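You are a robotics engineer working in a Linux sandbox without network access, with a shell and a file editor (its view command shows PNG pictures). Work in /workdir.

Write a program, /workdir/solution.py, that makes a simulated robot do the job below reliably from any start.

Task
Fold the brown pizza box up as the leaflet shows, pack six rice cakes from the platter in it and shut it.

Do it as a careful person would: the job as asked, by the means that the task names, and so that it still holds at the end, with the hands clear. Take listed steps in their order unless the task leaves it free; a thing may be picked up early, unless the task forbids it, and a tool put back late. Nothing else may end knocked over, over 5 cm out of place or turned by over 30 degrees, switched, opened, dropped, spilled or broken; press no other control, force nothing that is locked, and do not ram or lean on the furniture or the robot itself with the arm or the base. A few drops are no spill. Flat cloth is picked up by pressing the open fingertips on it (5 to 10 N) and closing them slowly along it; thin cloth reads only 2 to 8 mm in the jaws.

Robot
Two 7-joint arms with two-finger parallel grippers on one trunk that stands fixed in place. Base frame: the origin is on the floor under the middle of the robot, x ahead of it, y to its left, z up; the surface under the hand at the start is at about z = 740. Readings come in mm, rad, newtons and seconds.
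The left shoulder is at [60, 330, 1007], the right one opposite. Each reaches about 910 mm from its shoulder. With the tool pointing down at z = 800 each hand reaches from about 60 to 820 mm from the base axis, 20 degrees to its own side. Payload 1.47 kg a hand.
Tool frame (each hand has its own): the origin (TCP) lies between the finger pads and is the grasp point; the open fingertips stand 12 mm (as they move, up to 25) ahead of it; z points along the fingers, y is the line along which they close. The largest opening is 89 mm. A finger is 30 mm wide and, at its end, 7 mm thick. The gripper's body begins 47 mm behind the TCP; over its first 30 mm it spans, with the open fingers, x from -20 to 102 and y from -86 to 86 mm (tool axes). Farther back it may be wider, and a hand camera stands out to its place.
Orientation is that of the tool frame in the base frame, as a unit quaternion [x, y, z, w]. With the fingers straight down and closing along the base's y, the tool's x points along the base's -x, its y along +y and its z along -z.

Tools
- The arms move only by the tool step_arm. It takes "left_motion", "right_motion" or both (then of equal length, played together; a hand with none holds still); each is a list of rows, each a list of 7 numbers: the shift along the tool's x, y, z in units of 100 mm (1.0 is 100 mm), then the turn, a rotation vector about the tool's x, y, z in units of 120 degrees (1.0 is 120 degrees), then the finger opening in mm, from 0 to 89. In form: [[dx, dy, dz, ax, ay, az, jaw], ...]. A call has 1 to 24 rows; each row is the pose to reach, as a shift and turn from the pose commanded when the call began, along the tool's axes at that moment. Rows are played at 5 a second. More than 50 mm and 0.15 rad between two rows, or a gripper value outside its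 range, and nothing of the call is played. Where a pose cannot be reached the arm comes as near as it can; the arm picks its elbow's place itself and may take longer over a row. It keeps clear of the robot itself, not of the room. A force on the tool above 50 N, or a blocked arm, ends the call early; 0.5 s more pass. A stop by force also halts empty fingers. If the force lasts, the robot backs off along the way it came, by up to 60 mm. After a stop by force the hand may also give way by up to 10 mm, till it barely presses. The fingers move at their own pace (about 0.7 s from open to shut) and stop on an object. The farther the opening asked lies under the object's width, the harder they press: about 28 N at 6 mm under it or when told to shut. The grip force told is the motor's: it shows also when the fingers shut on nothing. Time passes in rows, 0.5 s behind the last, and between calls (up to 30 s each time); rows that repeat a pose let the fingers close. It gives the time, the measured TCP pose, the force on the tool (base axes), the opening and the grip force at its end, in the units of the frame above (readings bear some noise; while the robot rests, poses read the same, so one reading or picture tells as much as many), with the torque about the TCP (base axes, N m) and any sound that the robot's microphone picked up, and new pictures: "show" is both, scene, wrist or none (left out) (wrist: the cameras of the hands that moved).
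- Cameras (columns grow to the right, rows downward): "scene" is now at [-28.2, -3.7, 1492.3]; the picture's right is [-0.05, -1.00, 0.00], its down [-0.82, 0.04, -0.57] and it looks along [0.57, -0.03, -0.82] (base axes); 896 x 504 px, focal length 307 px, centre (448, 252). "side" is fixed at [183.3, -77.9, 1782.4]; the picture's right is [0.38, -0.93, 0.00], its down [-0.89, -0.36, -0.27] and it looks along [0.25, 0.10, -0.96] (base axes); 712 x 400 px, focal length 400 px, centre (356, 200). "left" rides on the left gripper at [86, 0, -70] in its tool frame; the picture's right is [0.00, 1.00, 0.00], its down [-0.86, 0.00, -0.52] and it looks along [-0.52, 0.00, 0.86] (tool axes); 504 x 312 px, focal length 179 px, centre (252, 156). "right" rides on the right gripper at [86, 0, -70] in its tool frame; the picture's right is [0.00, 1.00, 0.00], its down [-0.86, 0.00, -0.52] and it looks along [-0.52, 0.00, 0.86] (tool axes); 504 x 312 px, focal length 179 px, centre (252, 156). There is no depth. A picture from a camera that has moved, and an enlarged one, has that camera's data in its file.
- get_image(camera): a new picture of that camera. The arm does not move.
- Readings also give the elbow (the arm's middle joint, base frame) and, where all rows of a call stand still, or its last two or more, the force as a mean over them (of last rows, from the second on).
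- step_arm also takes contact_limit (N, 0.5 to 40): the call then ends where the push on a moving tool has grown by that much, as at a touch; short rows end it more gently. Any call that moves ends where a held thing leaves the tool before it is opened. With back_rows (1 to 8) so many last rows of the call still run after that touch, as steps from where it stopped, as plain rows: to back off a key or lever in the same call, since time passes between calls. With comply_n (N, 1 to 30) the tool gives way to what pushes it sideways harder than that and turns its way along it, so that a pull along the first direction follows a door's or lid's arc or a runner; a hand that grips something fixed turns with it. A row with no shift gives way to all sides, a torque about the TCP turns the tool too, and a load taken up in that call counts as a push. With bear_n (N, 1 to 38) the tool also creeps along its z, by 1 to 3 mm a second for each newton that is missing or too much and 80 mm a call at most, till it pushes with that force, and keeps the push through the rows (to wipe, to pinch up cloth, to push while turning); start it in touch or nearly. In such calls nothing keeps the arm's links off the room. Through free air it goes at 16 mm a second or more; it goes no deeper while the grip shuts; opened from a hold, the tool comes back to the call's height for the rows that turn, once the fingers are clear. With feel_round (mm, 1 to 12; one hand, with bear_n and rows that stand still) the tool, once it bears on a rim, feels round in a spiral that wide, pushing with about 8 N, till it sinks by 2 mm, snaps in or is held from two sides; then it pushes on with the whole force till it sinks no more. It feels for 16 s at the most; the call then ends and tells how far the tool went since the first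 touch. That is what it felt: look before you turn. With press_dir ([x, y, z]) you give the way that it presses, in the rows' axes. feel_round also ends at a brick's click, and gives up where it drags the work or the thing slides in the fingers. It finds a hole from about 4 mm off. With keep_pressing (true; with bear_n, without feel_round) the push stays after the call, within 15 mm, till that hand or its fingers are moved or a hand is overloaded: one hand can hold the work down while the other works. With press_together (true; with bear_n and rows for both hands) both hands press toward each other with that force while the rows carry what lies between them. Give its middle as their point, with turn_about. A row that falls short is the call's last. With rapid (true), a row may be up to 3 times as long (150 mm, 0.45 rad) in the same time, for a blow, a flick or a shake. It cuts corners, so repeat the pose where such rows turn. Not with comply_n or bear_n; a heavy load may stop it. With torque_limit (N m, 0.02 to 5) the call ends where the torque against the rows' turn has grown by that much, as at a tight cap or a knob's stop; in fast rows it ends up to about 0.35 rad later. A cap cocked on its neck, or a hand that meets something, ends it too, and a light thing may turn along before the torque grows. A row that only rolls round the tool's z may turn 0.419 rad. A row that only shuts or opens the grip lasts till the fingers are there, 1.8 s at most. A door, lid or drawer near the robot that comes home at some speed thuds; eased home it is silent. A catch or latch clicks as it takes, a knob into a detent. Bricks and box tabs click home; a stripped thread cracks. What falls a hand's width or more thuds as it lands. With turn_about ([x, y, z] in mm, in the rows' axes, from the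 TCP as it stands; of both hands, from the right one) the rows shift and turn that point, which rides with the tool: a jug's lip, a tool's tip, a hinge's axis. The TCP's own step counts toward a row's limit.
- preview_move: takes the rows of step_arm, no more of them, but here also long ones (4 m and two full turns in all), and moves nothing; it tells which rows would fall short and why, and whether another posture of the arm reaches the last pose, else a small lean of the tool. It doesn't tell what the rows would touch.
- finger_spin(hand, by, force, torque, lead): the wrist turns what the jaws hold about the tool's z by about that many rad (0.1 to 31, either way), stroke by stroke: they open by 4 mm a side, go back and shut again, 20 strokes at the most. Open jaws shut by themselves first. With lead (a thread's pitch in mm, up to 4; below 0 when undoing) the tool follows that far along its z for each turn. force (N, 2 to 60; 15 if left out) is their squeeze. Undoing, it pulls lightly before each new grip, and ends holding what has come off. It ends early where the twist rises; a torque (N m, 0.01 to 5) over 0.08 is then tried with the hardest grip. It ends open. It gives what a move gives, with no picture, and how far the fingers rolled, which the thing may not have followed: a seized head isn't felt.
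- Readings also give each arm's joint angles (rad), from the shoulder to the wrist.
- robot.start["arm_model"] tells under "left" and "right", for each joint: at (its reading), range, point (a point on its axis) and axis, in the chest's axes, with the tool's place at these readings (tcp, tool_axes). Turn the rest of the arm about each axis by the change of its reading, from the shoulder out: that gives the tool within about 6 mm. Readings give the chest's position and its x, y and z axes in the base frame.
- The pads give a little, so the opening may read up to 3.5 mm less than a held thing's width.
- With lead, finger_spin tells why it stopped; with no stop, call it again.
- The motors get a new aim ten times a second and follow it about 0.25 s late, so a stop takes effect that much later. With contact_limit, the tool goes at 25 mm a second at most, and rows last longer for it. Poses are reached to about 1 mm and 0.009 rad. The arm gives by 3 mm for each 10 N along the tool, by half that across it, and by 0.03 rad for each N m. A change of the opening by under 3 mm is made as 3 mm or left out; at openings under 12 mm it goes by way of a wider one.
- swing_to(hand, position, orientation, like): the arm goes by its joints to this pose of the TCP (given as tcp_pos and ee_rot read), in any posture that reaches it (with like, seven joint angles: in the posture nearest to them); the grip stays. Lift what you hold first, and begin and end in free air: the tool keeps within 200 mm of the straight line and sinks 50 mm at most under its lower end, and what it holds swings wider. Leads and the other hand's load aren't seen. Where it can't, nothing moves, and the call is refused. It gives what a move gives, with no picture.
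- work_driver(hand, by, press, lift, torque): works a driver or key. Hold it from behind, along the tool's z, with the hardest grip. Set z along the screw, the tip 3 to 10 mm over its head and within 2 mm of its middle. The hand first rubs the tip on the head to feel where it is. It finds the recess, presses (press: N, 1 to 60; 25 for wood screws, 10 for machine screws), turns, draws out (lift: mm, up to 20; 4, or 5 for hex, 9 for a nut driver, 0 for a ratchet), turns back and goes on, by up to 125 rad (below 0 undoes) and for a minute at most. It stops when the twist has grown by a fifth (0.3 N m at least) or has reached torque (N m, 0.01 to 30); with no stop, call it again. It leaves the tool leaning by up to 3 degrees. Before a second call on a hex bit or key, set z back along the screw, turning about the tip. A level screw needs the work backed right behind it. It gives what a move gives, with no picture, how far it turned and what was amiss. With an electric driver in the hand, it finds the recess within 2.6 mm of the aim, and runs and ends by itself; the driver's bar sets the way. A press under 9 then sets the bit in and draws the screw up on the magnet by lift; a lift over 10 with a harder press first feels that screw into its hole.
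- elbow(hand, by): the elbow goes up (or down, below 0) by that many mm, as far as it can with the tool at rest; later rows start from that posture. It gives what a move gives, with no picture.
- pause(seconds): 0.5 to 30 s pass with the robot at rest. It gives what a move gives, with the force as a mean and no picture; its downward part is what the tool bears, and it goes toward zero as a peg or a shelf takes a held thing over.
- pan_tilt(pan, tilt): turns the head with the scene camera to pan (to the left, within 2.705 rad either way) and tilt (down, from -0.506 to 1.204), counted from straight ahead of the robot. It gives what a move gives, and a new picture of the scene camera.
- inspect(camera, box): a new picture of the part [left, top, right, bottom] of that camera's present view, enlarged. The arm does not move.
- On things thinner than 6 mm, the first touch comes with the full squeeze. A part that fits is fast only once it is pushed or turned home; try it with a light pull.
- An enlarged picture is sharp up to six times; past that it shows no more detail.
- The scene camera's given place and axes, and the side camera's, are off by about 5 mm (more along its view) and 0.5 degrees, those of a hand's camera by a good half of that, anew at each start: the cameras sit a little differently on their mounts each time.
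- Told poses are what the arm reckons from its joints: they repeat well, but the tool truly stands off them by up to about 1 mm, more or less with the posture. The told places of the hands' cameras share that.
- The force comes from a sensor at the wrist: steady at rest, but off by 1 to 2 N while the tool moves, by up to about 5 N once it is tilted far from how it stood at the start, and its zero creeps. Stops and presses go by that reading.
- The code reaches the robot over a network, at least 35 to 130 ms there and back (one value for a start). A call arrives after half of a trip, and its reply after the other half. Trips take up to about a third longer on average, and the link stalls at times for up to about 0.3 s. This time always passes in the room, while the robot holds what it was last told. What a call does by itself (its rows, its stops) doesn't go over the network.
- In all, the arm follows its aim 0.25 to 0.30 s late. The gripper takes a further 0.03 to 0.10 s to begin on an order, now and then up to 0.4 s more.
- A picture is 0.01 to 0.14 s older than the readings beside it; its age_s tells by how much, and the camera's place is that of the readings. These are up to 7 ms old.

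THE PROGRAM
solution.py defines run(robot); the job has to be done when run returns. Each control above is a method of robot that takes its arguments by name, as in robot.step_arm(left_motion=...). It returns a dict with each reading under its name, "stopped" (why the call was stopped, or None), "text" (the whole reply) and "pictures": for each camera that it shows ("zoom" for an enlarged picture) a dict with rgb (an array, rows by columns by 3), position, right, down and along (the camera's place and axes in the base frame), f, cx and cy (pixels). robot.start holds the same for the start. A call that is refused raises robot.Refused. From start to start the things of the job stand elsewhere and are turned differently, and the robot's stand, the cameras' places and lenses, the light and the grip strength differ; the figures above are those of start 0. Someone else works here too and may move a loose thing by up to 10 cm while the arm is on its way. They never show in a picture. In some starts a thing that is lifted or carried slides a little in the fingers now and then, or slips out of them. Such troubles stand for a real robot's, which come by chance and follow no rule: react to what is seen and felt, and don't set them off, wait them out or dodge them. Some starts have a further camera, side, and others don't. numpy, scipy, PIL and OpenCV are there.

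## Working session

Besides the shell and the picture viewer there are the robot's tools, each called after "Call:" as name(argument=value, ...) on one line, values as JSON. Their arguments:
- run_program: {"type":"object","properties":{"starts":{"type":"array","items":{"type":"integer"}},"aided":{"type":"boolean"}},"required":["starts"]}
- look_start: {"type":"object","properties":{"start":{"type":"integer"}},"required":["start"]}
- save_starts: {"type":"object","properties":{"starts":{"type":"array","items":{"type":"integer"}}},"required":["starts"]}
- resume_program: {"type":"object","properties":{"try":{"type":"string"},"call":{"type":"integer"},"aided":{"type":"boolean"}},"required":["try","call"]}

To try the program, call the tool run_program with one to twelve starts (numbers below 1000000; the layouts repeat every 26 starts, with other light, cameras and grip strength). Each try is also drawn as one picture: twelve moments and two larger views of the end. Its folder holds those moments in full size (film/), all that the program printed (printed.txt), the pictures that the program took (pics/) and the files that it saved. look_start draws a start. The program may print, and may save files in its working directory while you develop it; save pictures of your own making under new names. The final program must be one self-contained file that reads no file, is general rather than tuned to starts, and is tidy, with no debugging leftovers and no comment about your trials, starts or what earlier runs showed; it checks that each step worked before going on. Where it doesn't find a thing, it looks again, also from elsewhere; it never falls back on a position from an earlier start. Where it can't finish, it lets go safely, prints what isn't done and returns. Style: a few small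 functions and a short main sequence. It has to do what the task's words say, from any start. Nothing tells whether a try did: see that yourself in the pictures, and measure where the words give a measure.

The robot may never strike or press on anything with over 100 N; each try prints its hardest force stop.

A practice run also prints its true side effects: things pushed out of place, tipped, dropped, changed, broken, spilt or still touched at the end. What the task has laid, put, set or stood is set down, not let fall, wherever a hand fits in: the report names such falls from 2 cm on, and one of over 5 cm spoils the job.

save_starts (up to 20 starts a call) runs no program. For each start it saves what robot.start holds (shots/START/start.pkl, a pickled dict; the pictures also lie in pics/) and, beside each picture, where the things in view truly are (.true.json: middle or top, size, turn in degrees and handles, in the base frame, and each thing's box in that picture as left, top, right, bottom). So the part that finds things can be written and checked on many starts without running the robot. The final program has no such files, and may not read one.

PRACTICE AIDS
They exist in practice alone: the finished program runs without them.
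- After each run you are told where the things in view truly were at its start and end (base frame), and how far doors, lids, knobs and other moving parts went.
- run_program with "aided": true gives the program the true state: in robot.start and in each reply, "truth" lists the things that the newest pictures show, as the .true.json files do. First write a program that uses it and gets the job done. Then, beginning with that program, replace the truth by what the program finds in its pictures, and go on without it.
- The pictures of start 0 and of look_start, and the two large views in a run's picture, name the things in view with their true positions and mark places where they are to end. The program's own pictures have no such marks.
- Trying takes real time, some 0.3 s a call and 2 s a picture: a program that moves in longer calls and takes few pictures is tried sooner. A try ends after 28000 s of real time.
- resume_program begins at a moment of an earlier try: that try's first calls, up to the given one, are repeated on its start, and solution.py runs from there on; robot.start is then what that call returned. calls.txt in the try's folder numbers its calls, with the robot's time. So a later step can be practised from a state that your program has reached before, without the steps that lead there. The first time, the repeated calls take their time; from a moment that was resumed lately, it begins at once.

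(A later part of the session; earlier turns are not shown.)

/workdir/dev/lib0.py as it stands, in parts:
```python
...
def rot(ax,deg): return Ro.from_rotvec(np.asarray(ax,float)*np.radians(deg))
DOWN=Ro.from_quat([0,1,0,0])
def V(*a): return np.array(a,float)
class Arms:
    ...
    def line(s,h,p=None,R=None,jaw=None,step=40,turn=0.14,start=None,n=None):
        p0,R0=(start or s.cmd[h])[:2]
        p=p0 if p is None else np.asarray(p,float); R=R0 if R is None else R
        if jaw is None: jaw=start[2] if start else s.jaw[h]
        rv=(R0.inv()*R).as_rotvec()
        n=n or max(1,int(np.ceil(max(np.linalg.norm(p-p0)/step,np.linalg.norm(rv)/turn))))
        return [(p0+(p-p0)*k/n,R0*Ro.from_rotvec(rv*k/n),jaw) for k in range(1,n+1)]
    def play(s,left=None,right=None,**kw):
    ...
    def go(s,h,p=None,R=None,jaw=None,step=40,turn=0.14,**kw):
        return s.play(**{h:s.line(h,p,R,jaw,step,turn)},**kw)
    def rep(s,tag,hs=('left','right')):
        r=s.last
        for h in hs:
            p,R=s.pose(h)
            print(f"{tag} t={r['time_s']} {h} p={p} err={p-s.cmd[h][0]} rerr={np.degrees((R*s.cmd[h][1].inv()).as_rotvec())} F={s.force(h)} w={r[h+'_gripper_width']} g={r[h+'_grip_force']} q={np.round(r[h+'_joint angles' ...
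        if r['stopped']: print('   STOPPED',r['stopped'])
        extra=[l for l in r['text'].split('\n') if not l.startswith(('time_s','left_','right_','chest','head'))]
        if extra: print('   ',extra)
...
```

Call:
run_program(starts=[0], aided=true)

```text
start 0: the program ran to its end; ended at 62 s after 55 calls; force stops 0; side effects: none; picture: runs/004_start0/film.png
truly, at the start (base frame, mm): brown pizza box middle [463.0, 117.0, 741.0], turned 0.0 degrees; rice cake middle [500.0, -242.0, 758.0], turned -94.0 degrees; brown pizza box inside top [463.0, 118.0, 743.0], turned 0.0 degrees; rice cake middle [500.0, -168.0, 758.0], turned -94.0 degrees; rice cake middle [575.0, -168.0, 758.0], turned -89.0 degrees; rice cake middle [425.0, -242.0, 758.0], turned -87.0 degrees; rice cake middle [575.0, -242.0, 758.0], turned -89.0 degrees; rice cake middle [425.0, -168.0, 758.0], turned -87.0 degrees; brown pizza box left side middle [352.0, 117.0, 741.0], turned to 0.0 degrees (shut 90.0, open 0.0); platter middle [500.0, -205.0, 746.0], turned -90.0 degrees; brown pizza box left front ear middle [352.0, -1.0, 741.0], turned to -0.0 degrees (shut 90.0, open 0.0); brown pizza box front wall middle [463.0, 0.0, 741.0], turned to -0.0 degrees (shut 90.0, open 0.0); brown pizza box wall top middle [463.0, -29.0, 741.0], turned to -0.0 degrees (shut 90.0, open 0.0); brown pizza box inner wall middle [463.0, -56.0, 741.0], turned to 0.0 degrees (shut 90.0, open 0.0); brown pizza box left back ear middle [352.0, 233.0, 741.0], turned to 0.0 degrees (shut 90.0, open 0.0); brown pizza box back wall middle [463.0, 233.0, 741.0], turned to -0.0 degrees (shut 90.0, open 0.0)
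truly, at the end (base frame, mm): brown pizza box middle [463.0, 117.0, 741.0], turned 0.0 degrees; rice cake middle [500.0, -242.0, 758.0], turned -94.0 degrees; brown pizza box inside top [463.0, 118.0, 743.0], turned 0.0 degrees; rice cake middle [500.0, -168.0, 758.0], turned -94.0 degrees; rice cake middle [575.0, -168.0, 758.0], turned -89.0 degrees; rice cake middle [425.0, -242.0, 758.0], turned -87.0 degrees; rice cake middle [575.0, -242.0, 758.0], turned -89.0 degrees; rice cake middle [425.0, -168.0, 758.0], turned -87.0 degrees; brown pizza box lid flap middle [464.0, 452.0, 741.0], turned to 0.0 degrees (shut 90.0, open 0.0); brown pizza box lid middle [463.0, 345.0, 741.0], turned to 0.0 degrees (shut 90.0, open 0.0); brown pizza box left lid wing middle [362.0, 348.0, 741.0], turned to 0.0 degrees (shut 90.0, open 0.0); brown pizza box right lid wing middle [565.0, 348.0, 741.0], turned to 0.0 degrees (shut 90.0, open 0.0); platter middle [500.0, -205.0, 746.0], turned -90.0 degrees; brown pizza box back wall middle [463.0, 233.0, 741.0], turned to -0.0 degrees (shut 90.0, open 0.0); brown pizza box left back ear middle [352.0, 233.0, 741.0], turned to 0.0 degrees (shut 90.0, open 0.0); brown pizza box right back ear middle [575.0, 233.0, 741.0], turned to 0.0 degrees (shut 90.0, open 0.0)
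truly, parts that move: brown pizza box left side turns from 90 (shut) to 0 (open) degrees: 0 at the start, 0 to 0 on the way, 0 at the end; brown pizza box left front ear turns from 90 (shut) to 0 (open) degrees: -0 at the start, -0 to -0 on the way, -0 at the end; brown pizza box front wall turns from 90 (shut) to 0 (open) degrees: -0 at the start, -0 to -0 on the way, -0 at the end; brown pizza box wall top turns from 90 (shut) to 0 (open) degrees: -0 at the start, -0 to -0 on the way, -0 at the end; brown pizza box inner wall turns from 90 (shut) to 0 (open) degrees: 0 at the start, 0 to 0 on the way, 0 at the end; brown pizza box left back ear turns from 90 (shut) to 0 (open) degrees: 0 at the start, 0 to 0 on the way, 0 at the end; brown pizza box back wall turns from 90 (shut) to 0 (open) degrees: -0 at the start, -0 to -0 on the way, -0 at the end; brown pizza box lid flap turns from 90 (shut) to 0 (open) degrees: 0 at the start, 0 to 0 on the way, 0 at the end
=[0. 0. 0.] rerr=[0. 0. 0.] F=[ 0.1 -0.1  0.3] w=14.8 g=0.1 q=[1.3, -1.3, -1.67, 2.19, -1.41, 1.34, -2.82]
   STOPPED stopped in row 7 (left hand): the force on the tool changed by as much as was asked; the commanded pose now lies on the row's line, as far along as the tool got
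    ["left joints allow a turn about the tool's z of: [0.175, -6.283]", "stopped in row 7 (left hand): the force on the tool changed by as much as was asked; the commanded pose now lies on the row's line, as far along as the tool got"]
  rest t=51.6 left p=[450.3 560.  764.9] err=[ 0.  -0.1  0. ] rerr=[0. 0. 0.] F=[-0.1  0.   0.3] w=14.8 g=0.0 q=[1.3, -1.3, -1.67, 2.19, -1.41, 1.34, -2.82]
  -1 t=52.5 left p=[450.3 560.  764.9] err=[ 0.  -0.1  1. ] rerr=[0. 0. 0.] F=[-0.6 -0.1  2.7] w=14.8 g=0.1 q=[1.3, -1.3, -1.67, 2.19, -1.41, 1.34, -2.82]
    ["left joints allow a turn about the tool's z of: [0.175, -6.283]"]
  -2 t=53.3 left p=[450.3 560.  764.9] err=[ 0.  -0.1  2. ] rerr=[0. 0. 0.] F=[-1.5  0.   4.8] w=14.8 g=0.1 q=[1.3, -1.3, -1.67, 2.19, -1.41, 1.34, -2.82]
    ["left joints allow a turn about the tool's z of: [0.175, -6.283]"]
above t=55.9 left p=[449.6 559.9 774.7] err=[-0.4 -0.1 -0.3] rerr=[0. 0. 0.] F=[0.1 0.  0. ] w=0.0 g=22.6 q=[1.3, -1.29, -1.65, 2.2, -1.39, 1.35, -2.83]
    ["left joints allow a turn about the tool's z of: [0.175, -6.283]"]
touch 0 t=58.1 left p=[449.4 559.9 764.2] err=[0. 0. 0.] rerr=[0. 0. 0.] F=[-0.1 -0.2  0.7] w=0.0 g=22.5 q=[1.3, -1.3, -1.68, 2.2, -1.41, 1.33, -2.82]
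   STOPPED stopped in row 8 (left hand): the force on the tool changed by as much as was asked; the commanded pose now lies on the row's line, as far along as the tool got
    ["left joints allow a turn about the tool's z of: [0.175, -6.283]", "stopped in row 8 (left hand): the force on the tool changed by as much as was asked; the commanded pose now lies on the row's line, as far along as the tool got"]
  rest t=59.1 left p=[449.4 559.9 764.2] err=[0. 0. 0.] rerr=[0. 0. 0.] F=[ 0.  -0.2  0.4] w=0.0 g=22.8 q=[1.3, -1.3, -1.68, 2.2, -1.41, 1.33, -2.82]
  -1 t=59.9 left p=[449.4 559.9 764.2] err=[0. 0. 1.] rerr=[0. 0. 0.] F=[-0.7 -0.1  2.7] w=0.0 g=22.8 q=[1.3, -1.3, -1.68, 2.2, -1.41, 1.33, -2.82]
    ["left joints allow a turn about the tool's z of: [0.175, -6.283]"]
  -2 t=60.8 left p=[449.4 559.9 764.2] err=[0. 0. 2.] rerr=[0. 0. 0.] F=[-1.5 -0.2  4.9] w=0.0 g=22.9 q=[1.3, -1.3, -1.68, 2.2, -1.41, 1.33, -2.82]
    ["left joints allow a turn about the tool's z of: [0.175, -6.283]"]
```

```bash
cd /workdir; grep -v "joints allow" runs/004_start0/printed.txt | grep -v '^\[{' | cut -c1-150; python3 - <<'EOF'
import json
T={}
for l in open('/workdir/runs/004_start0/printed.txt'):
    if l.startswith('[{'):
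        L=json.loads(l); print(len(L))
        for t in L:
            if t['name']!='rice cake': T[t['name']]=t
for t in T.values(): print(t)
EOF
ls runs/004_start0/pics
```

```text
out t=4.5 left p=[ 400.   619.5 1000.9] err=[ 0.  -0.5  0.9] rerr=[0.  0.1 0. ] F=[0.  0.1 0. ] w=88.7 g=0.1 q=[1.13, -1.16, -1.16, 1.96, -1.03, 1.77,
out t=4.5 right p=[ 400.  -349.8 1000.3] err=[0.  0.2 0.3] rerr=[-0.1  0.   0.1] F=[ 0.1 -0.2 -0.2] w=88.7 g=0.0 q=[1.0, -0.75, -0.83, 2.35, -0.54, 1.
above t=9.1 left p=[449.5 560.8 775.4] err=[-0.5  0.8  0.4] rerr=[0. 0. 0.] F=[0. 0. 0.] w=88.7 g=0.1 q=[1.29, -1.34, -1.63, 2.19, -1.41, 1.39, -2.82]
touch 89 t=12.4 left p=[449.6 560.9 752.1] err=[0. 0. 0.] rerr=[0. 0. 0.] F=[ 0.  -0.1  0.4] w=88.7 g=0.2 q=[1.3, -1.35, -1.68, 2.19, -1.46, 1.35, -2.
   STOPPED stopped in row 14 (left hand): the force on the tool changed by as much as was asked; the commanded pose now lies on the row's line, as far
  rest t=13.4 left p=[449.6 560.9 752.2] err=[0.  0.  0.1] rerr=[0. 0. 0.] F=[-0.1  0.   0.2] w=88.7 g=0.1 q=[1.3, -1.35, -1.68, 2.19, -1.46, 1.35, -2
  -1 t=14.2 left p=[449.6 561.  752.1] err=[0.  0.1 1. ] rerr=[0. 0. 0.] F=[-0.6  0.1  2.6] w=88.7 g=0.0 q=[1.3, -1.35, -1.68, 2.19, -1.46, 1.35, -2.8
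  -2 t=15.1 left p=[449.6 561.  752.1] err=[0.  0.1 2. ] rerr=[0. 0. 0.] F=[-1.5 -0.1  4.7] w=88.7 g=0.3 q=[1.3, -1.35, -1.69, 2.19, -1.46, 1.35, -2.8
above t=17.7 left p=[449.7 559.6 774.9] err=[-0.3 -0.4 -0.1] rerr=[0. 0. 0.] F=[-0.1  0.  -0.1] w=74.8 g=0.0 q=[1.29, -1.33, -1.63, 2.19, -1.41, 1.38,
touch 75 t=20.5 left p=[450.  560.1 757. ] err=[0. 0. 0.] rerr=[0. 0. 0.] F=[0.  0.3 0.5] w=74.8 g=0.0 q=[1.3, -1.34, -1.68, 2.19, -1.44, 1.35, -2.81]
   STOPPED stopped in row 11 (left hand): the force on the tool changed by as much as was asked; the commanded pose now lies on the row's line, as far
  rest t=21.5 left p=[450. 560. 757.] err=[ 0.  -0.1  0. ] rerr=[0. 0. 0.] F=[-0.1  0.2  0.4] w=74.8 g=0.1 q=[1.3, -1.34, -1.68, 2.19, -1.44, 1.35, -2
  -1 t=22.4 left p=[450.  560.  756.9] err=[ 0.  -0.1  0.9] rerr=[0. 0. 0.] F=[-0.5  0.3  2.5] w=75.1 g=0.3 q=[1.3, -1.34, -1.68, 2.19, -1.44, 1.35, -
  -2 t=23.2 left p=[450.  560.  756.9] err=[ 0.  -0.1  1.9] rerr=[0. 0. 0.] F=[-1.4 -0.1  4.8] w=75.1 g=0.4 q=[1.31, -1.34, -1.68, 2.19, -1.44, 1.35, 
above t=25.8 left p=[450.1 559.4 774.8] err=[ 0.1 -0.6 -0.2] rerr=[0. 0. 0.] F=[0. 0. 0.] w=60.0 g=0.0 q=[1.3, -1.32, -1.64, 2.19, -1.4, 1.37, -2.82]
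touch 60 t=28.2 left p=[450.2 559.3 761. ] err=[0. 0. 0.] rerr=[0. 0. 0.] F=[0.1 0.1 0.3] w=60.0 g=0.0 q=[1.3, -1.33, -1.67, 2.19, -1.43, 1.35, -2.82]
   STOPPED stopped in row 9 (left hand): the force on the tool changed by as much as was asked; the commanded pose now lies on the row's line, as far 
  rest t=29.3 left p=[450.4 560.  760.7] err=[ 0.2  0.7 -0.3] rerr=[0. 0. 0.] F=[-0.1 -0.2  0.1] w=60.0 g=0.2 q=[1.3, -1.33, -1.67, 2.19, -1.43, 1.35,
  -1 t=30.1 left p=[450.5 560.1 760.6] err=[0.3 0.8 0.6] rerr=[ 0.   0.  -0.1] F=[-0.5  0.1  2.5] w=60.0 g=0.5 q=[1.3, -1.33, -1.67, 2.19, -1.43, 1.35
  -2 t=30.9 left p=[450.5 560.  760.6] err=[0.3 0.7 1.6] rerr=[ 0.   0.  -0.1] F=[-1.4  0.   4.8] w=60.0 g=0.3 q=[1.3, -1.33, -1.67, 2.19, -1.43, 1.35
above t=33.6 left p=[449.4 560.1 775.1] err=[-0.6  0.1  0.1] rerr=[ 0.   0.  -0.1] F=[0.1 0.  0.2] w=44.9 g=0.0 q=[1.29, -1.31, -1.64, 2.2, -1.4, 1.36
touch 45 t=35.7 left p=[449.9 560.1 763.4] err=[0. 0. 0.] rerr=[0. 0. 0.] F=[0.  0.  0.3] w=44.9 g=0.1 q=[1.3, -1.32, -1.67, 2.19, -1.42, 1.35, -2.82]
   STOPPED stopped in row 8 (left hand): the force on the tool changed by as much as was asked; the commanded pose now lies on the row's line, as far 
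  rest t=36.8 left p=[449.9 560.1 763.4] err=[0. 0. 0.] rerr=[0. 0. 0.] F=[0.1 0.  0.3] w=44.9 g=0.0 q=[1.3, -1.32, -1.67, 2.19, -1.42, 1.34, -2.82]
  -1 t=37.6 left p=[449.9 560.1 763.3] err=[0.  0.  0.9] rerr=[0. 0. 0.] F=[-0.7  0.1  2.5] w=44.9 g=0.7 q=[1.3, -1.32, -1.67, 2.19, -1.42, 1.35, -2.8
  -2 t=38.4 left p=[449.9 560.1 763.3] err=[0.  0.  1.9] rerr=[0. 0. 0.] F=[-1.5 -0.2  4.8] w=44.9 g=0.0 q=[1.3, -1.32, -1.67, 2.19, -1.42, 1.34, -2.8
above t=41.3 left p=[449.3 560.  774.5] err=[-0.7  0.  -0.5] rerr=[0. 0. 0.] F=[ 0.2  0.1 -0.1] w=29.9 g=0.0 q=[1.29, -1.3, -1.65, 2.2, -1.39, 1.36, -
touch 30 t=43.3 left p=[449.7 560.4 764.8] err=[0. 0. 0.] rerr=[0. 0. 0.] F=[0.2 0.1 0.5] w=29.9 g=0.1 q=[1.3, -1.31, -1.67, 2.19, -1.41, 1.34, -2.82]
   STOPPED stopped in row 7 (left hand): the force on the tool changed by as much as was asked; the commanded pose now lies on the row's line, as far 
  rest t=44.3 left p=[449.6 560.4 764.8] err=[-0.1  0.   0. ] rerr=[0. 0. 0.] F=[0.1 0.  0.3] w=29.9 g=0.1 q=[1.3, -1.31, -1.67, 2.19, -1.41, 1.34, -2
  -1 t=45.2 left p=[449.7 560.4 764.8] err=[0. 0. 1.] rerr=[0. 0. 0.] F=[-0.6  0.   2.7] w=29.9 g=0.0 q=[1.3, -1.31, -1.67, 2.19, -1.41, 1.34, -2.82]
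  -2 t=46.0 left p=[449.7 560.4 764.8] err=[0. 0. 2.] rerr=[0. 0. 0.] F=[-1.5  0.   4.9] w=29.9 g=0.1 q=[1.3, -1.31, -1.67, 2.19, -1.41, 1.34, -2.82]
above t=48.6 left p=[450.2 560.2 774.4] err=[ 0.2  0.2 -0.6] rerr=[0. 0. 0.] F=[0.  0.1 0.1] w=14.8 g=0.1 q=[1.3, -1.3, -1.65, 2.19, -1.39, 1.35, -2.8
touch 15 t=50.6 left p=[450.3 560.1 764.9] err=[0. 0. 0.] rerr=[0. 0. 0.] F=[ 0.1 -0.1  0.3] w=14.8 g=0.1 q=[1.3, -1.3, -1.67, 2.19, -1.41, 1.34, -2.8
   STOPPED stopped in row 7 (left hand): the force on the tool changed by as much as was asked; the commanded pose now lies on the row's line, as far 
  rest t=51.6 left p=[450.3 560.  764.9] err=[ 0.  -0.1  0. ] rerr=[0. 0. 0.] F=[-0.1  0.   0.3] w=14.8 g=0.0 q=[1.3, -1.3, -1.67, 2.19, -1.41, 1.34, 
  -1 t=52.5 left p=[450.3 560.  764.9] err=[ 0.  -0.1  1. ] rerr=[0. 0. 0.] F=[-0.6 -0.1  2.7] w=14.8 g=0.1 q=[1.3, -1.3, -1.67, 2.19, -1.41, 1.34, -2
  -2 t=53.3 left p=[450.3 560.  764.9] err=[ 0.  -0.1  2. ] rerr=[0. 0. 0.] F=[-1.5  0.   4.8] w=14.8 g=0.1 q=[1.3, -1.3, -1.67, 2.19, -1.41, 1.34, -2
above t=55.9 left p=[449.6 559.9 774.7] err=[-0.4 -0.1 -0.3] rerr=[0. 0. 0.] F=[0.1 0.  0. ] w=0.0 g=22.6 q=[1.3, -1.29, -1.65, 2.2, -1.39, 1.35, -2.8
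touch 0 t=58.1 left p=[449.4 559.9 764.2] err=[0. 0. 0.] rerr=[0. 0. 0.] F=[-0.1 -0.2  0.7] w=0.0 g=22.5 q=[1.3, -1.3, -1.68, 2.2, -1.41, 1.33, -2.82]
   STOPPED stopped in row 8 (left hand): the force on the tool changed by as much as was asked; the commanded pose now lies on the row's line, as far 
  rest t=59.1 left p=[449.4 559.9 764.2] err=[0. 0. 0.] rerr=[0. 0. 0.] F=[ 0.  -0.2  0.4] w=0.0 g=22.8 q=[1.3, -1.3, -1.68, 2.2, -1.41, 1.33, -2.82]
  -1 t=59.9 left p=[449.4 559.9 764.2] err=[0. 0. 1.] rerr=[0. 0. 0.] F=[-0.7 -0.1  2.7] w=0.0 g=22.8 q=[1.3, -1.3, -1.68, 2.2, -1.41, 1.33, -2.82]
  -2 t=60.8 left p=[449.4 559.9 764.2] err=[0. 0. 2.] rerr=[0. 0. 0.] F=[-1.5 -0.2  4.9] w=0.0 g=22.9 q=[1.3, -1.3, -1.68, 2.2, -1.41, 1.33, -2.82]
16
16
16
{'name': 'brown pizza box', 'centre': [463.0, 117.0, 741.0], 'size': [173.0, 183.0, 3.0], 'yaw': 0.0, 'tilt': 0, 'foot_top_z': [740.0, 743.0]}
{'name': 'brown pizza box inside', 'top': [463.0, 118.0, 743.0], 'size': [146.0, 146.0], 'yaw': 0.0}
{'name': 'platter', 'centre': [500.0, -205.0, 746.0], 'size': [150.0, 235.0, 12.0], 'yaw': -90.0, 'tilt': 0, 'foot_top_z': [740.0, 752.0]}
{'name': 'brown pizza box lid flap', 'centre': [464.0, 452.0, 741.0], 'handles': [[464.0, 465.0, 741.0]], 'moves': 'turns', 'axis': [1.0, 0.0, 0.0], 'pivot': [464.0, 431.0, 741.0], 'now': 0.0, 'shut_open': [90.0, 0.0]}
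{'name': 'steel cup', 'centre': [280.0, -620.0, 779.0], 'size': [72.0, 68.0, 78.0], 'yaw': 0.0, 'tilt': 0, 'foot_top_z': [740.0, 818.0]}
{'name': 'brown pizza box left lid wing', 'centre': [362.0, 348.0, 741.0], 'handles': [[348.0, 360.0, 741.0]], 'moves': 'turns', 'axis': [0.0, 1.0, 0.0], 'pivot': [381.0, 345.0, 741.0], 'now': 0.0, 'shut_open': [90.0, 0.0]}
{'name': 'rice bowl', 'centre': [420.0, -650.0, 768.0], 'size': [114.0, 108.0, 56.0], 'yaw': 0.0, 'tilt': 0, 'foot_top_z': [740.0, 796.0]}
{'name': 'brown pizza box lid', 'centre': [463.0, 345.0, 741.0], 'moves': 'turns', 'axis': [1.0, 0.0, 0.0], 'pivot': [463.0, 258.0, 741.0], 'now': 0.0, 'shut_open': [90.0, 0.0]}
{'name': 'brown pizza box inner wall', 'centre': [463.0, -56.0, 741.0], 'handles': [[463.0, -73.0, 741.0]], 'moves': 'turns', 'axis': [-1.0, 0.0, 0.0], 'pivot': [463.0, -32.0, 741.0], 'now': 0.0, 'shut_open': [90.0, 0.0]}
{'name': 'brown pizza box right lid wing', 'centre': [565.0, 348.0, 741.0], 'handles': [[580.0, 360.0, 741.0]], 'moves': 'turns', 'axis': [0.0, -1.0, 0.0], 'pivot': [545.0, 345.0, 741.0], 'now': 0.0, 'shut_open': [90.0, 0.0]}
000_left.json
000_left.png
000_right.json
000_right.png
000_scene.json
000_scene.png
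000_side.json
000_side.png
002_scene.json
002_scene.png
003_zoom.json
003_zoom.png
004_side.json
004_side.png
005_zoom.json
005_zoom.png
```

View /workdir/runs/004_start0/pics/003_zoom.png

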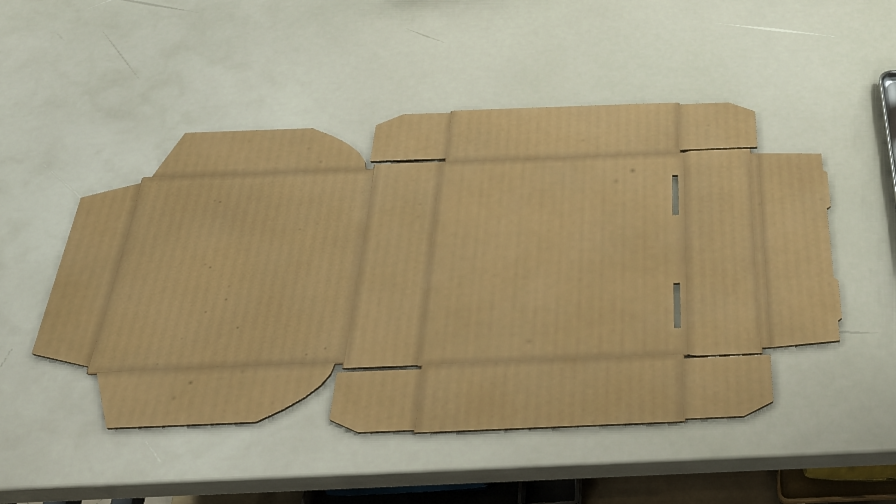

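View /workdir/runs/004_start0/film.png

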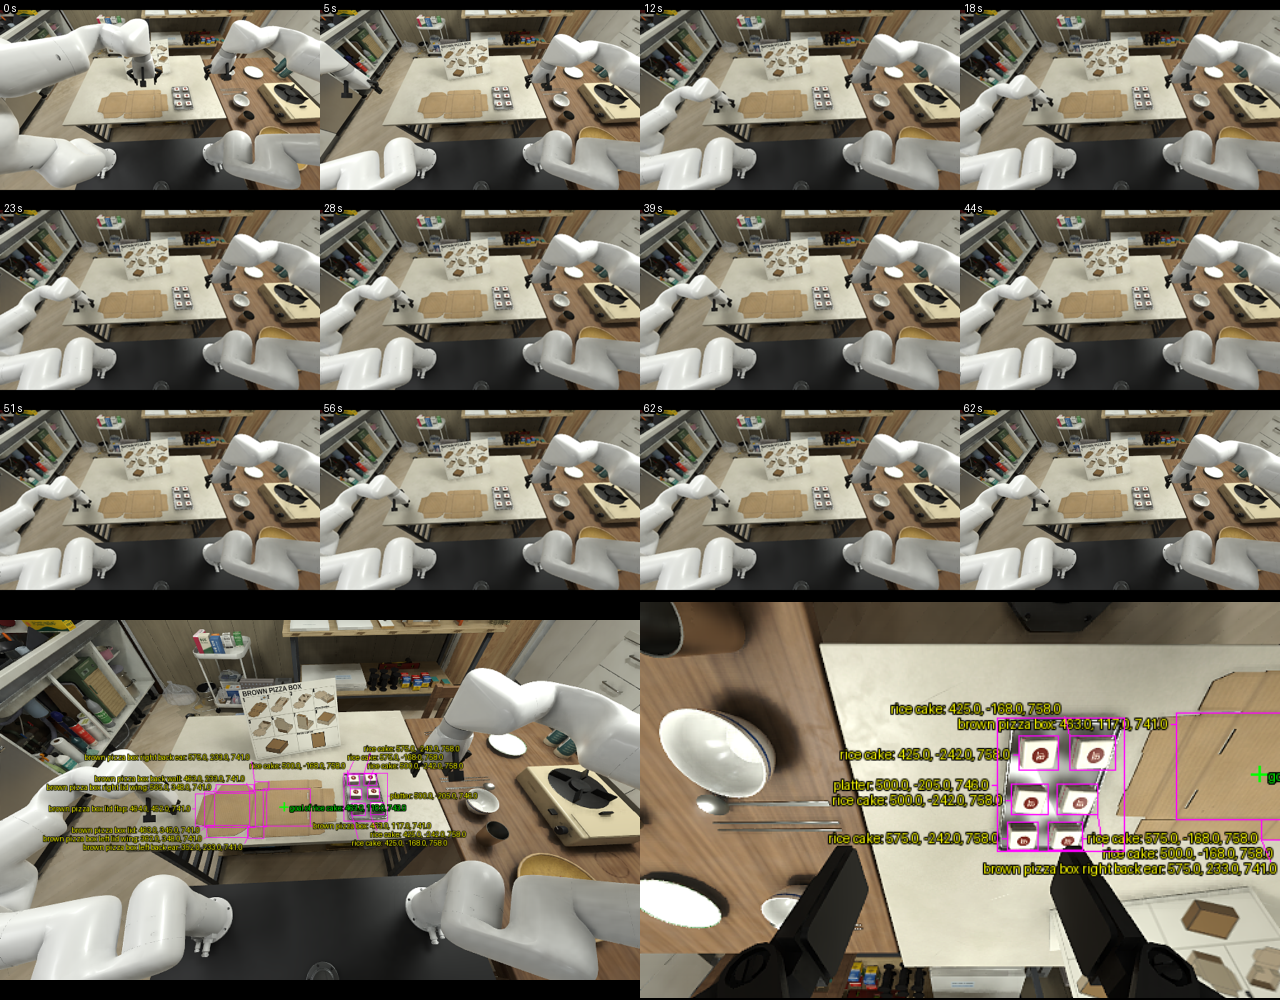

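```bash
cd /workdir; cat > dev/tools.py <<'EOF'
import numpy as np, json, cv2
from PIL import Image
def load(path):
    c=json.load(open(path.replace('.png','.json')))
    for k in ('position','right','down','along'): c[k]=np.array(c[k])
    c['rgb']=np.array(Image.open(path).convert('RGB'))
    return c
def proj(c,P):
    d=np.asarray(P,float)-c['position']; z=d@c['along']
    return np.stack([c['cx']+c['f']*(d@c['right'])/z,c['cy']+c['f']*(d@c['down'])/z],-1)
def back(c,uv,z):
    uv=np.asarray(uv,float)
    d=c['along']+((uv[...,0:1]-c['cx'])*c['right']+(uv[...,1:2]-c['cy'])*c['down'])/c['f']
    return c['position']+d*((z-c['position'][2])/d[...,2:3])
def top(c,x0,x1,y0,y1,z,s=2):
    xs=x1-(np.arange(int((x1-x0)*s))+.5)/s; ys=y1-(np.arange(int((y1-y0)*s))+.5)/s
    Xg,Yg=np.meshgrid(xs,ys,indexing='ij')
    uv=proj(c,np.stack([Xg,Yg,np.full_like(Xg,z)],-1)).astype(np.float32)-0.5
    return cv2.remap(c['rgb'],uv[...,0],uv[...,1],cv2.INTER_CUBIC)
EOF
python3 - <<'EOF'
import sys; sys.path.insert(0,'/workdir/dev')
from tools import *
c=load('/workdir/runs/004_start0/pics/003_zoom.png')
im=top(c,270,630,-110,490,743,3)
for x in range(-150,151,50):
    r=int((630-463.3-x)*3); cv2.line(im,(0,r),(15,r),(255,0,0)); cv2.putText(im,str(x),(15,r),0,.5,(255,0,0))
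for y in range(-200,351,50):
    r=int((490-116.7-y)*3); cv2.line(im,(r,0),(r,15),(255,0,0)); cv2.putText(im,str(y),(r,25),0,.5,(255,0,0))
Image.fromarray(im).save('/workdir/my/top.png')
c=load('/workdir/runs/004_start0/pics/002_scene.png')
print(back(c,[[175,321],[635,304],[563,127],[262,134],[358,184],[476,176]],740))
EOF
```

```text
[[ 311.45528112  684.82367045  740.        ]
 [ 298.9782481  -519.98505191  740.        ]
 [1100.51756283 -539.04106487  740.        ]
 [1114.02652703  696.81457425  740.        ]
 [ 799.9067043   272.51137825  740.        ]
 [ 820.38416756 -147.19376344  740.        ]]
```

View /workdir/my/top.png

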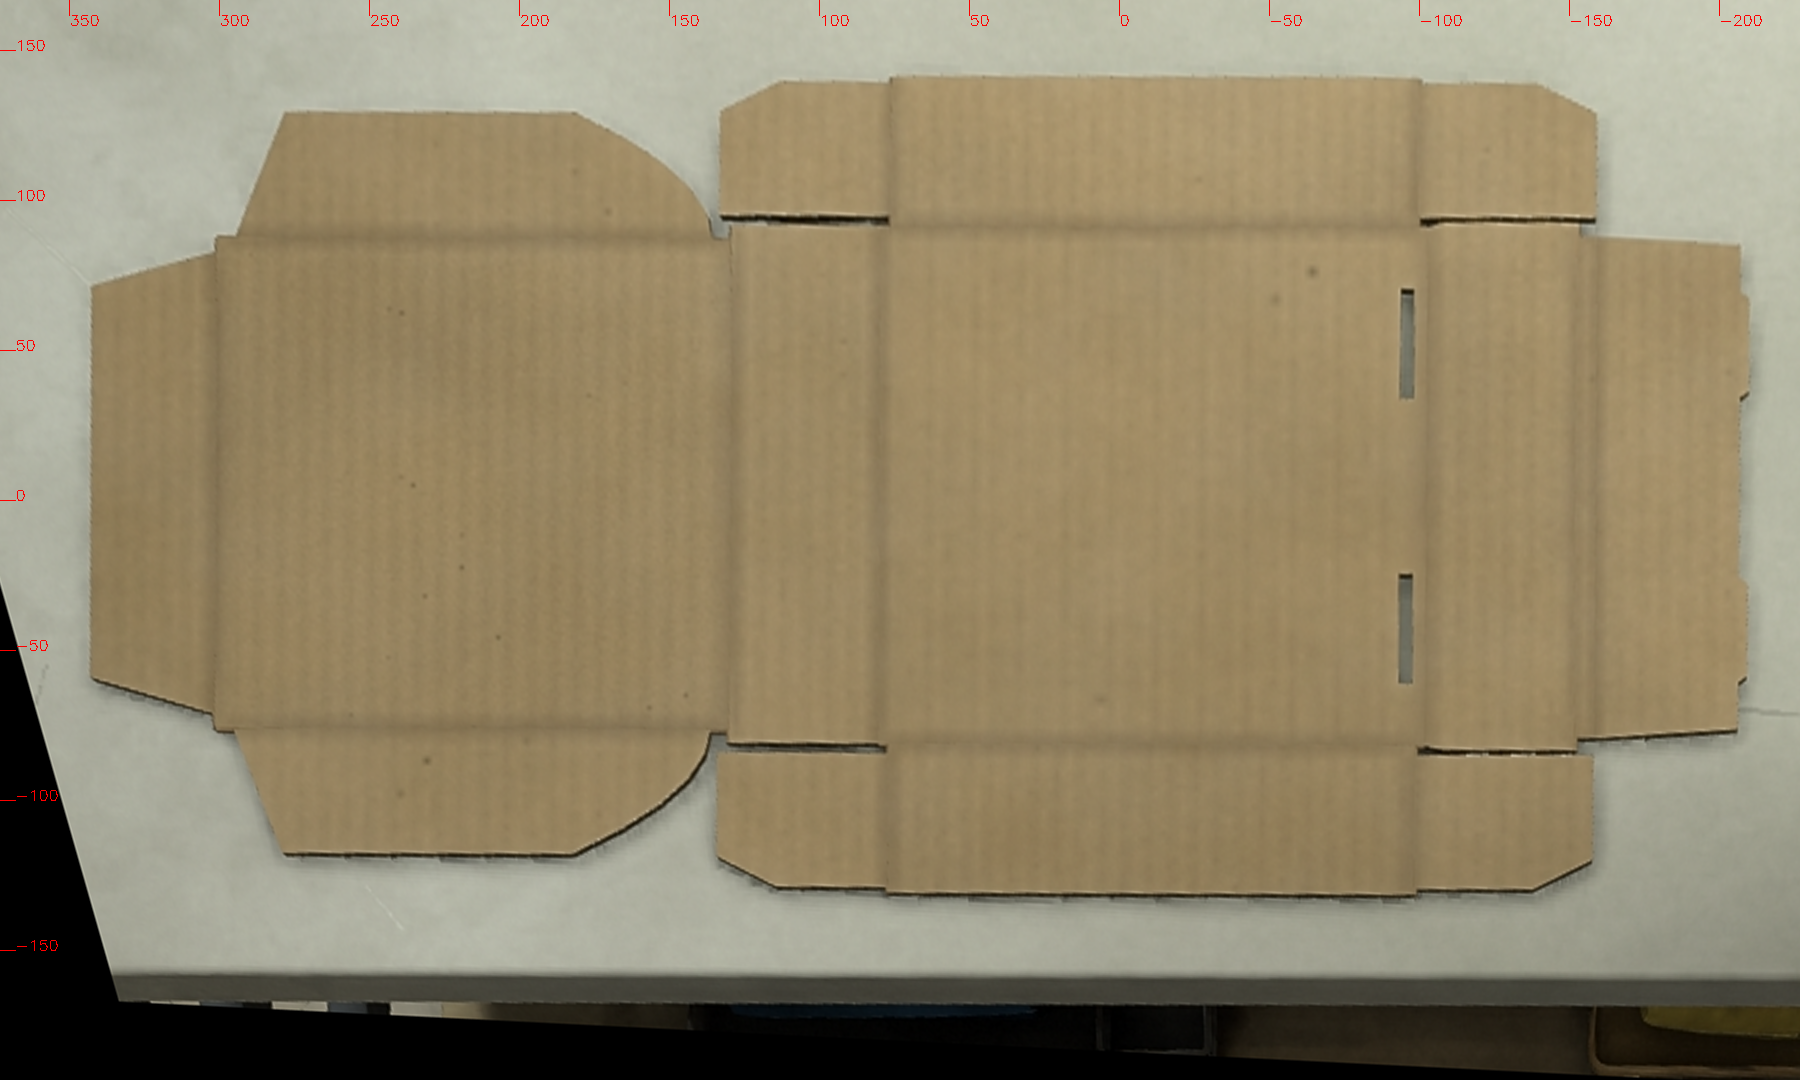

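```bash
cd /workdir; cat >> dev/lib0.py <<'EOF'
def tool(az,ld=0,lean=0):
    return rot(np.cross(Z,V(np.cos(np.radians(ld)),np.sin(np.radians(ld)),0)),lean)*rot(Z,az-180)*DOWN
def proj(c,P):
    d=np.asarray(P,float)-c['position']; z=d@c['along']
    return np.stack([c['cx']+c['f']*(d@c['right'])/z,c['cy']+c['f']*(d@c['down'])/z],-1)
def zoom(A,P,r,cam='scene'):
    c=A.robot.get_image(camera=cam)['pictures'][cam] if cam in('left','right') else A.cams[cam]
    uv=proj(c,P); k=c['f']*r/((P-c['position'])@c['along']); H,W=c['rgb'].shape[:2]
    b=[max(0,uv[0]-k*W/H),max(0,uv[1]-k),min(W,uv[0]+k*W/H),min(H,uv[1]+k)]
    return A.robot.inspect(camera=cam,box=[int(x) for x in b])
EOF
cat > dev/e2.py <<'EOF'
def run(robot):
    A=Arms(robot); A.cams=dict(robot.start['pictures'])
    A.play(left=A.line('left',V(400,450,1050),DOWN),right=A.line('right',V(400,-200,1100),DOWN))
    c=A.cams['scene']; P=V(300,0,1100)
    d=P-c['position']; d/=np.linalg.norm(d)
    z=Y; x=-d; x=x-z*(x@z); x/=np.linalg.norm(x)
    R=Ro.from_matrix(np.c_[x,np.cross(z,x),z])
    for roll in (0,90,180):
        A.go('right',P,R*rot(Z,roll),jaw=0); A.go('right',jaw=0); A.rep('pose',['right'])
        print(A.last['right_tcp_pos'],A.last['right_ee_rot'])
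        zoom(A,P-Y*110,110); zoom(A,P-Y*15,50)
        for j in (45,89):
            A.go('right',jaw=j); A.go('right',jaw=j); zoom(A,P-Y*50,100)
EOF
cat dev/lib0.py dev/e2.py > solution.py
```

```text
(no output)
```

Call:
run_program(starts=[0])

```text
start 0: the program ran to its end; ended at 28 s after 31 calls; force stops 0; side effects: none; picture: runs/005_start0/film.png
truly, at the start (base frame, mm): brown pizza box middle [463.0, 117.0, 741.0], turned 0.0 degrees; rice cake middle [500.0, -242.0, 758.0], turned -94.0 degrees; brown pizza box inside top [463.0, 118.0, 743.0], turned 0.0 degrees; rice cake middle [500.0, -168.0, 758.0], turned -94.0 degrees; rice cake middle [575.0, -168.0, 758.0], turned -89.0 degrees; rice cake middle [425.0, -242.0, 758.0], turned -87.0 degrees; rice cake middle [575.0, -242.0, 758.0], turned -89.0 degrees; rice cake middle [425.0, -168.0, 758.0], turned -87.0 degrees; brown pizza box left side middle [352.0, 117.0, 741.0], turned to 0.0 degrees (shut 90.0, open 0.0); platter middle [500.0, -205.0, 746.0], turned -90.0 degrees; brown pizza box left front ear middle [352.0, -1.0, 741.0], turned to -0.0 degrees (shut 90.0, open 0.0); brown pizza box front wall middle [463.0, 0.0, 741.0], turned to -0.0 degrees (shut 90.0, open 0.0); brown pizza box wall top middle [463.0, -29.0, 741.0], turned to -0.0 degrees (shut 90.0, open 0.0); brown pizza box inner wall middle [463.0, -56.0, 741.0], turned to 0.0 degrees (shut 90.0, open 0.0); brown pizza box left back ear middle [352.0, 233.0, 741.0], turned to 0.0 degrees (shut 90.0, open 0.0); brown pizza box back wall middle [463.0, 233.0, 741.0], turned to -0.0 degrees (shut 90.0, open 0.0)
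truly, at the end (base frame, mm): brown pizza box middle [463.0, 117.0, 741.0], turned 0.0 degrees; rice cake middle [500.0, -242.0, 758.0], turned -94.0 degrees; brown pizza box inside top [463.0, 118.0, 743.0], turned 0.0 degrees; rice cake middle [500.0, -168.0, 758.0], turned -94.0 degrees; rice cake middle [575.0, -168.0, 758.0], turned -89.0 degrees; rice cake middle [425.0, -242.0, 758.0], turned -87.0 degrees; rice cake middle [575.0, -242.0, 758.0], turned -89.0 degrees; rice cake middle [425.0, -168.0, 758.0], turned -87.0 degrees; brown pizza box lid flap middle [464.0, 452.0, 741.0], turned to 0.0 degrees (shut 90.0, open 0.0); brown pizza box left lid wing middle [362.0, 348.0, 741.0], turned to 0.0 degrees (shut 90.0, open 0.0); brown pizza box lid middle [463.0, 345.0, 741.0], turned to 0.0 degrees (shut 90.0, open 0.0); brown pizza box left front ear middle [352.0, -1.0, 741.0], turned to -0.0 degrees (shut 90.0, open 0.0); brown pizza box right lid wing middle [565.0, 348.0, 741.0], turned to 0.0 degrees (shut 90.0, open 0.0); brown pizza box left side middle [352.0, 117.0, 741.0], turned to 0.0 degrees (shut 90.0, open 0.0); brown pizza box left back ear middle [352.0, 233.0, 741.0], turned to 0.0 degrees (shut 90.0, open 0.0); brown pizza box back wall middle [463.0, 233.0, 741.0], turned to -0.0 degrees (shut 90.0, open 0.0)
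truly, parts that move: brown pizza box left side turns from 90 (shut) to 0 (open) degrees: 0 at the start, 0 to 0 on the way, 0 at the end; brown pizza box left front ear turns from 90 (shut) to 0 (open) degrees: -0 at the start, -0 to -0 on the way, -0 at the end; brown pizza box front wall turns from 90 (shut) to 0 (open) degrees: -0 at the start, -0 to -0 on the way, -0 at the end; brown pizza box wall top turns from 90 (shut) to 0 (open) degrees: -0 at the start, -0 to -0 on the way, -0 at the end; brown pizza box inner wall turns from 90 (shut) to 0 (open) degrees: 0 at the start, 0 to 0 on the way, 0 at the end; brown pizza box left back ear turns from 90 (shut) to 0 (open) degrees: 0 at the start, 0 to 0 on the way, 0 at the end; brown pizza box back wall turns from 90 (shut) to 0 (open) degrees: -0 at the start, -0 to -0 on the way, -0 at the end; brown pizza box lid flap turns from 90 (shut) to 0 (open) degrees: 0 at the start, 0 to 0 on the way, 0 at the end
pose t=7.5 right p=[ 300.4   -0.  1099.9] err=[ 0.4 -0.  -0.1] rerr=[ 0.1 -0.  -0. ] F=[-0.5 -0.5 -0.1] w=0.0 g=22.5 q=[1.86, -1.41, -0.96, 2.83, 1.11, -0.04, -2.76]
    ["right joints allow a turn about the tool's z of: [6.109, -2.269]"]
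[300.4, -0.0, 1099.9] [0.299, 0.64, 0.641, -0.299]
pose t=15.7 right p=[ 300.4    0.2 1099.9] err=[ 0.4  0.2 -0.1] rerr=[ 0.2 -0.2 -0.2] F=[-0.5 -0.1 -0.4] w=0.0 g=21.9 q=[1.72, -1.2, -0.9, 2.77, 1.5, 0.19, -1.47]
    ["right joints allow a turn about the tool's z of: [4.538, -3.84]"]
[300.4, 0.2, 1099.9] [-0.664, -0.241, -0.244, 0.665]
pose t=24.0 right p=[ 300.5    0.4 1099.9] err=[ 0.5  0.4 -0.1] rerr=[ 0.2 -0.3 -0.1] F=[-0.5 -0.3 -0.3] w=0.0 g=22.8 q=[1.66, -1.13, -0.88, 2.77, 1.54, 0.27, 0.09]
    ["right joints allow a turn about the tool's z of: [2.967, -5.411]"]
[300.5, 0.4, 1099.9] [-0.64, 0.298, 0.298, 0.643]
```

```bash
cd /workdir; cat >> dev/tools.py <<'EOF'
import glob,os,sys
def sheet(files,out,cols=3,w=640):
    ims=[Image.open(f).convert('RGB') for f in files]
    ims=[im.resize((w,int(im.height*w/im.width))) for im in ims]
    h=max(im.height for im in ims); rows=(len(ims)+cols-1)//cols
    W=np.zeros((rows*h,cols*w,3),np.uint8)
    for i,(im,f) in enumerate(zip(ims,files)):
        a=np.array(im); cv2.putText(a,os.path.basename(f)[:-4],(4,16),0,.55,(255,255,0),2)
        W[(i//cols)*h:(i//cols)*h+a.shape[0],(i%cols)*w:(i%cols+1)*w]=a
    Image.fromarray(W).save(out)
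def lastrun(): return sorted(glob.glob('/workdir/runs/*'))[-1]
EOF
cat > sheet.py <<'EOF'
import sys; sys.path.insert(0,'/workdir/dev')
from tools import *
a=sys.argv[1:]
run=lastrun() if a[0]=='-' else glob.glob(f'/workdir/runs/{a[0]}*')[0]
fs=sorted(glob.glob(f'{run}/pics/*{a[1] if a[1]!="all" else ""}.png')); fs=[f for f in fs if not os.path.basename(f).startswith('000')]
n=len(fs)
if len(a)>2: fs=eval(f'fs[{a[2]}]')
sheet(fs,'/workdir/my/s.png',int(a[3]) if len(a)>3 else 3,int(a[4]) if len(a)>4 else 560); print(run,n,len(fs))
EOF
python3 sheet.py - zoom : 4 480
```

```text
/workdir/runs/005_start0 12 12
```

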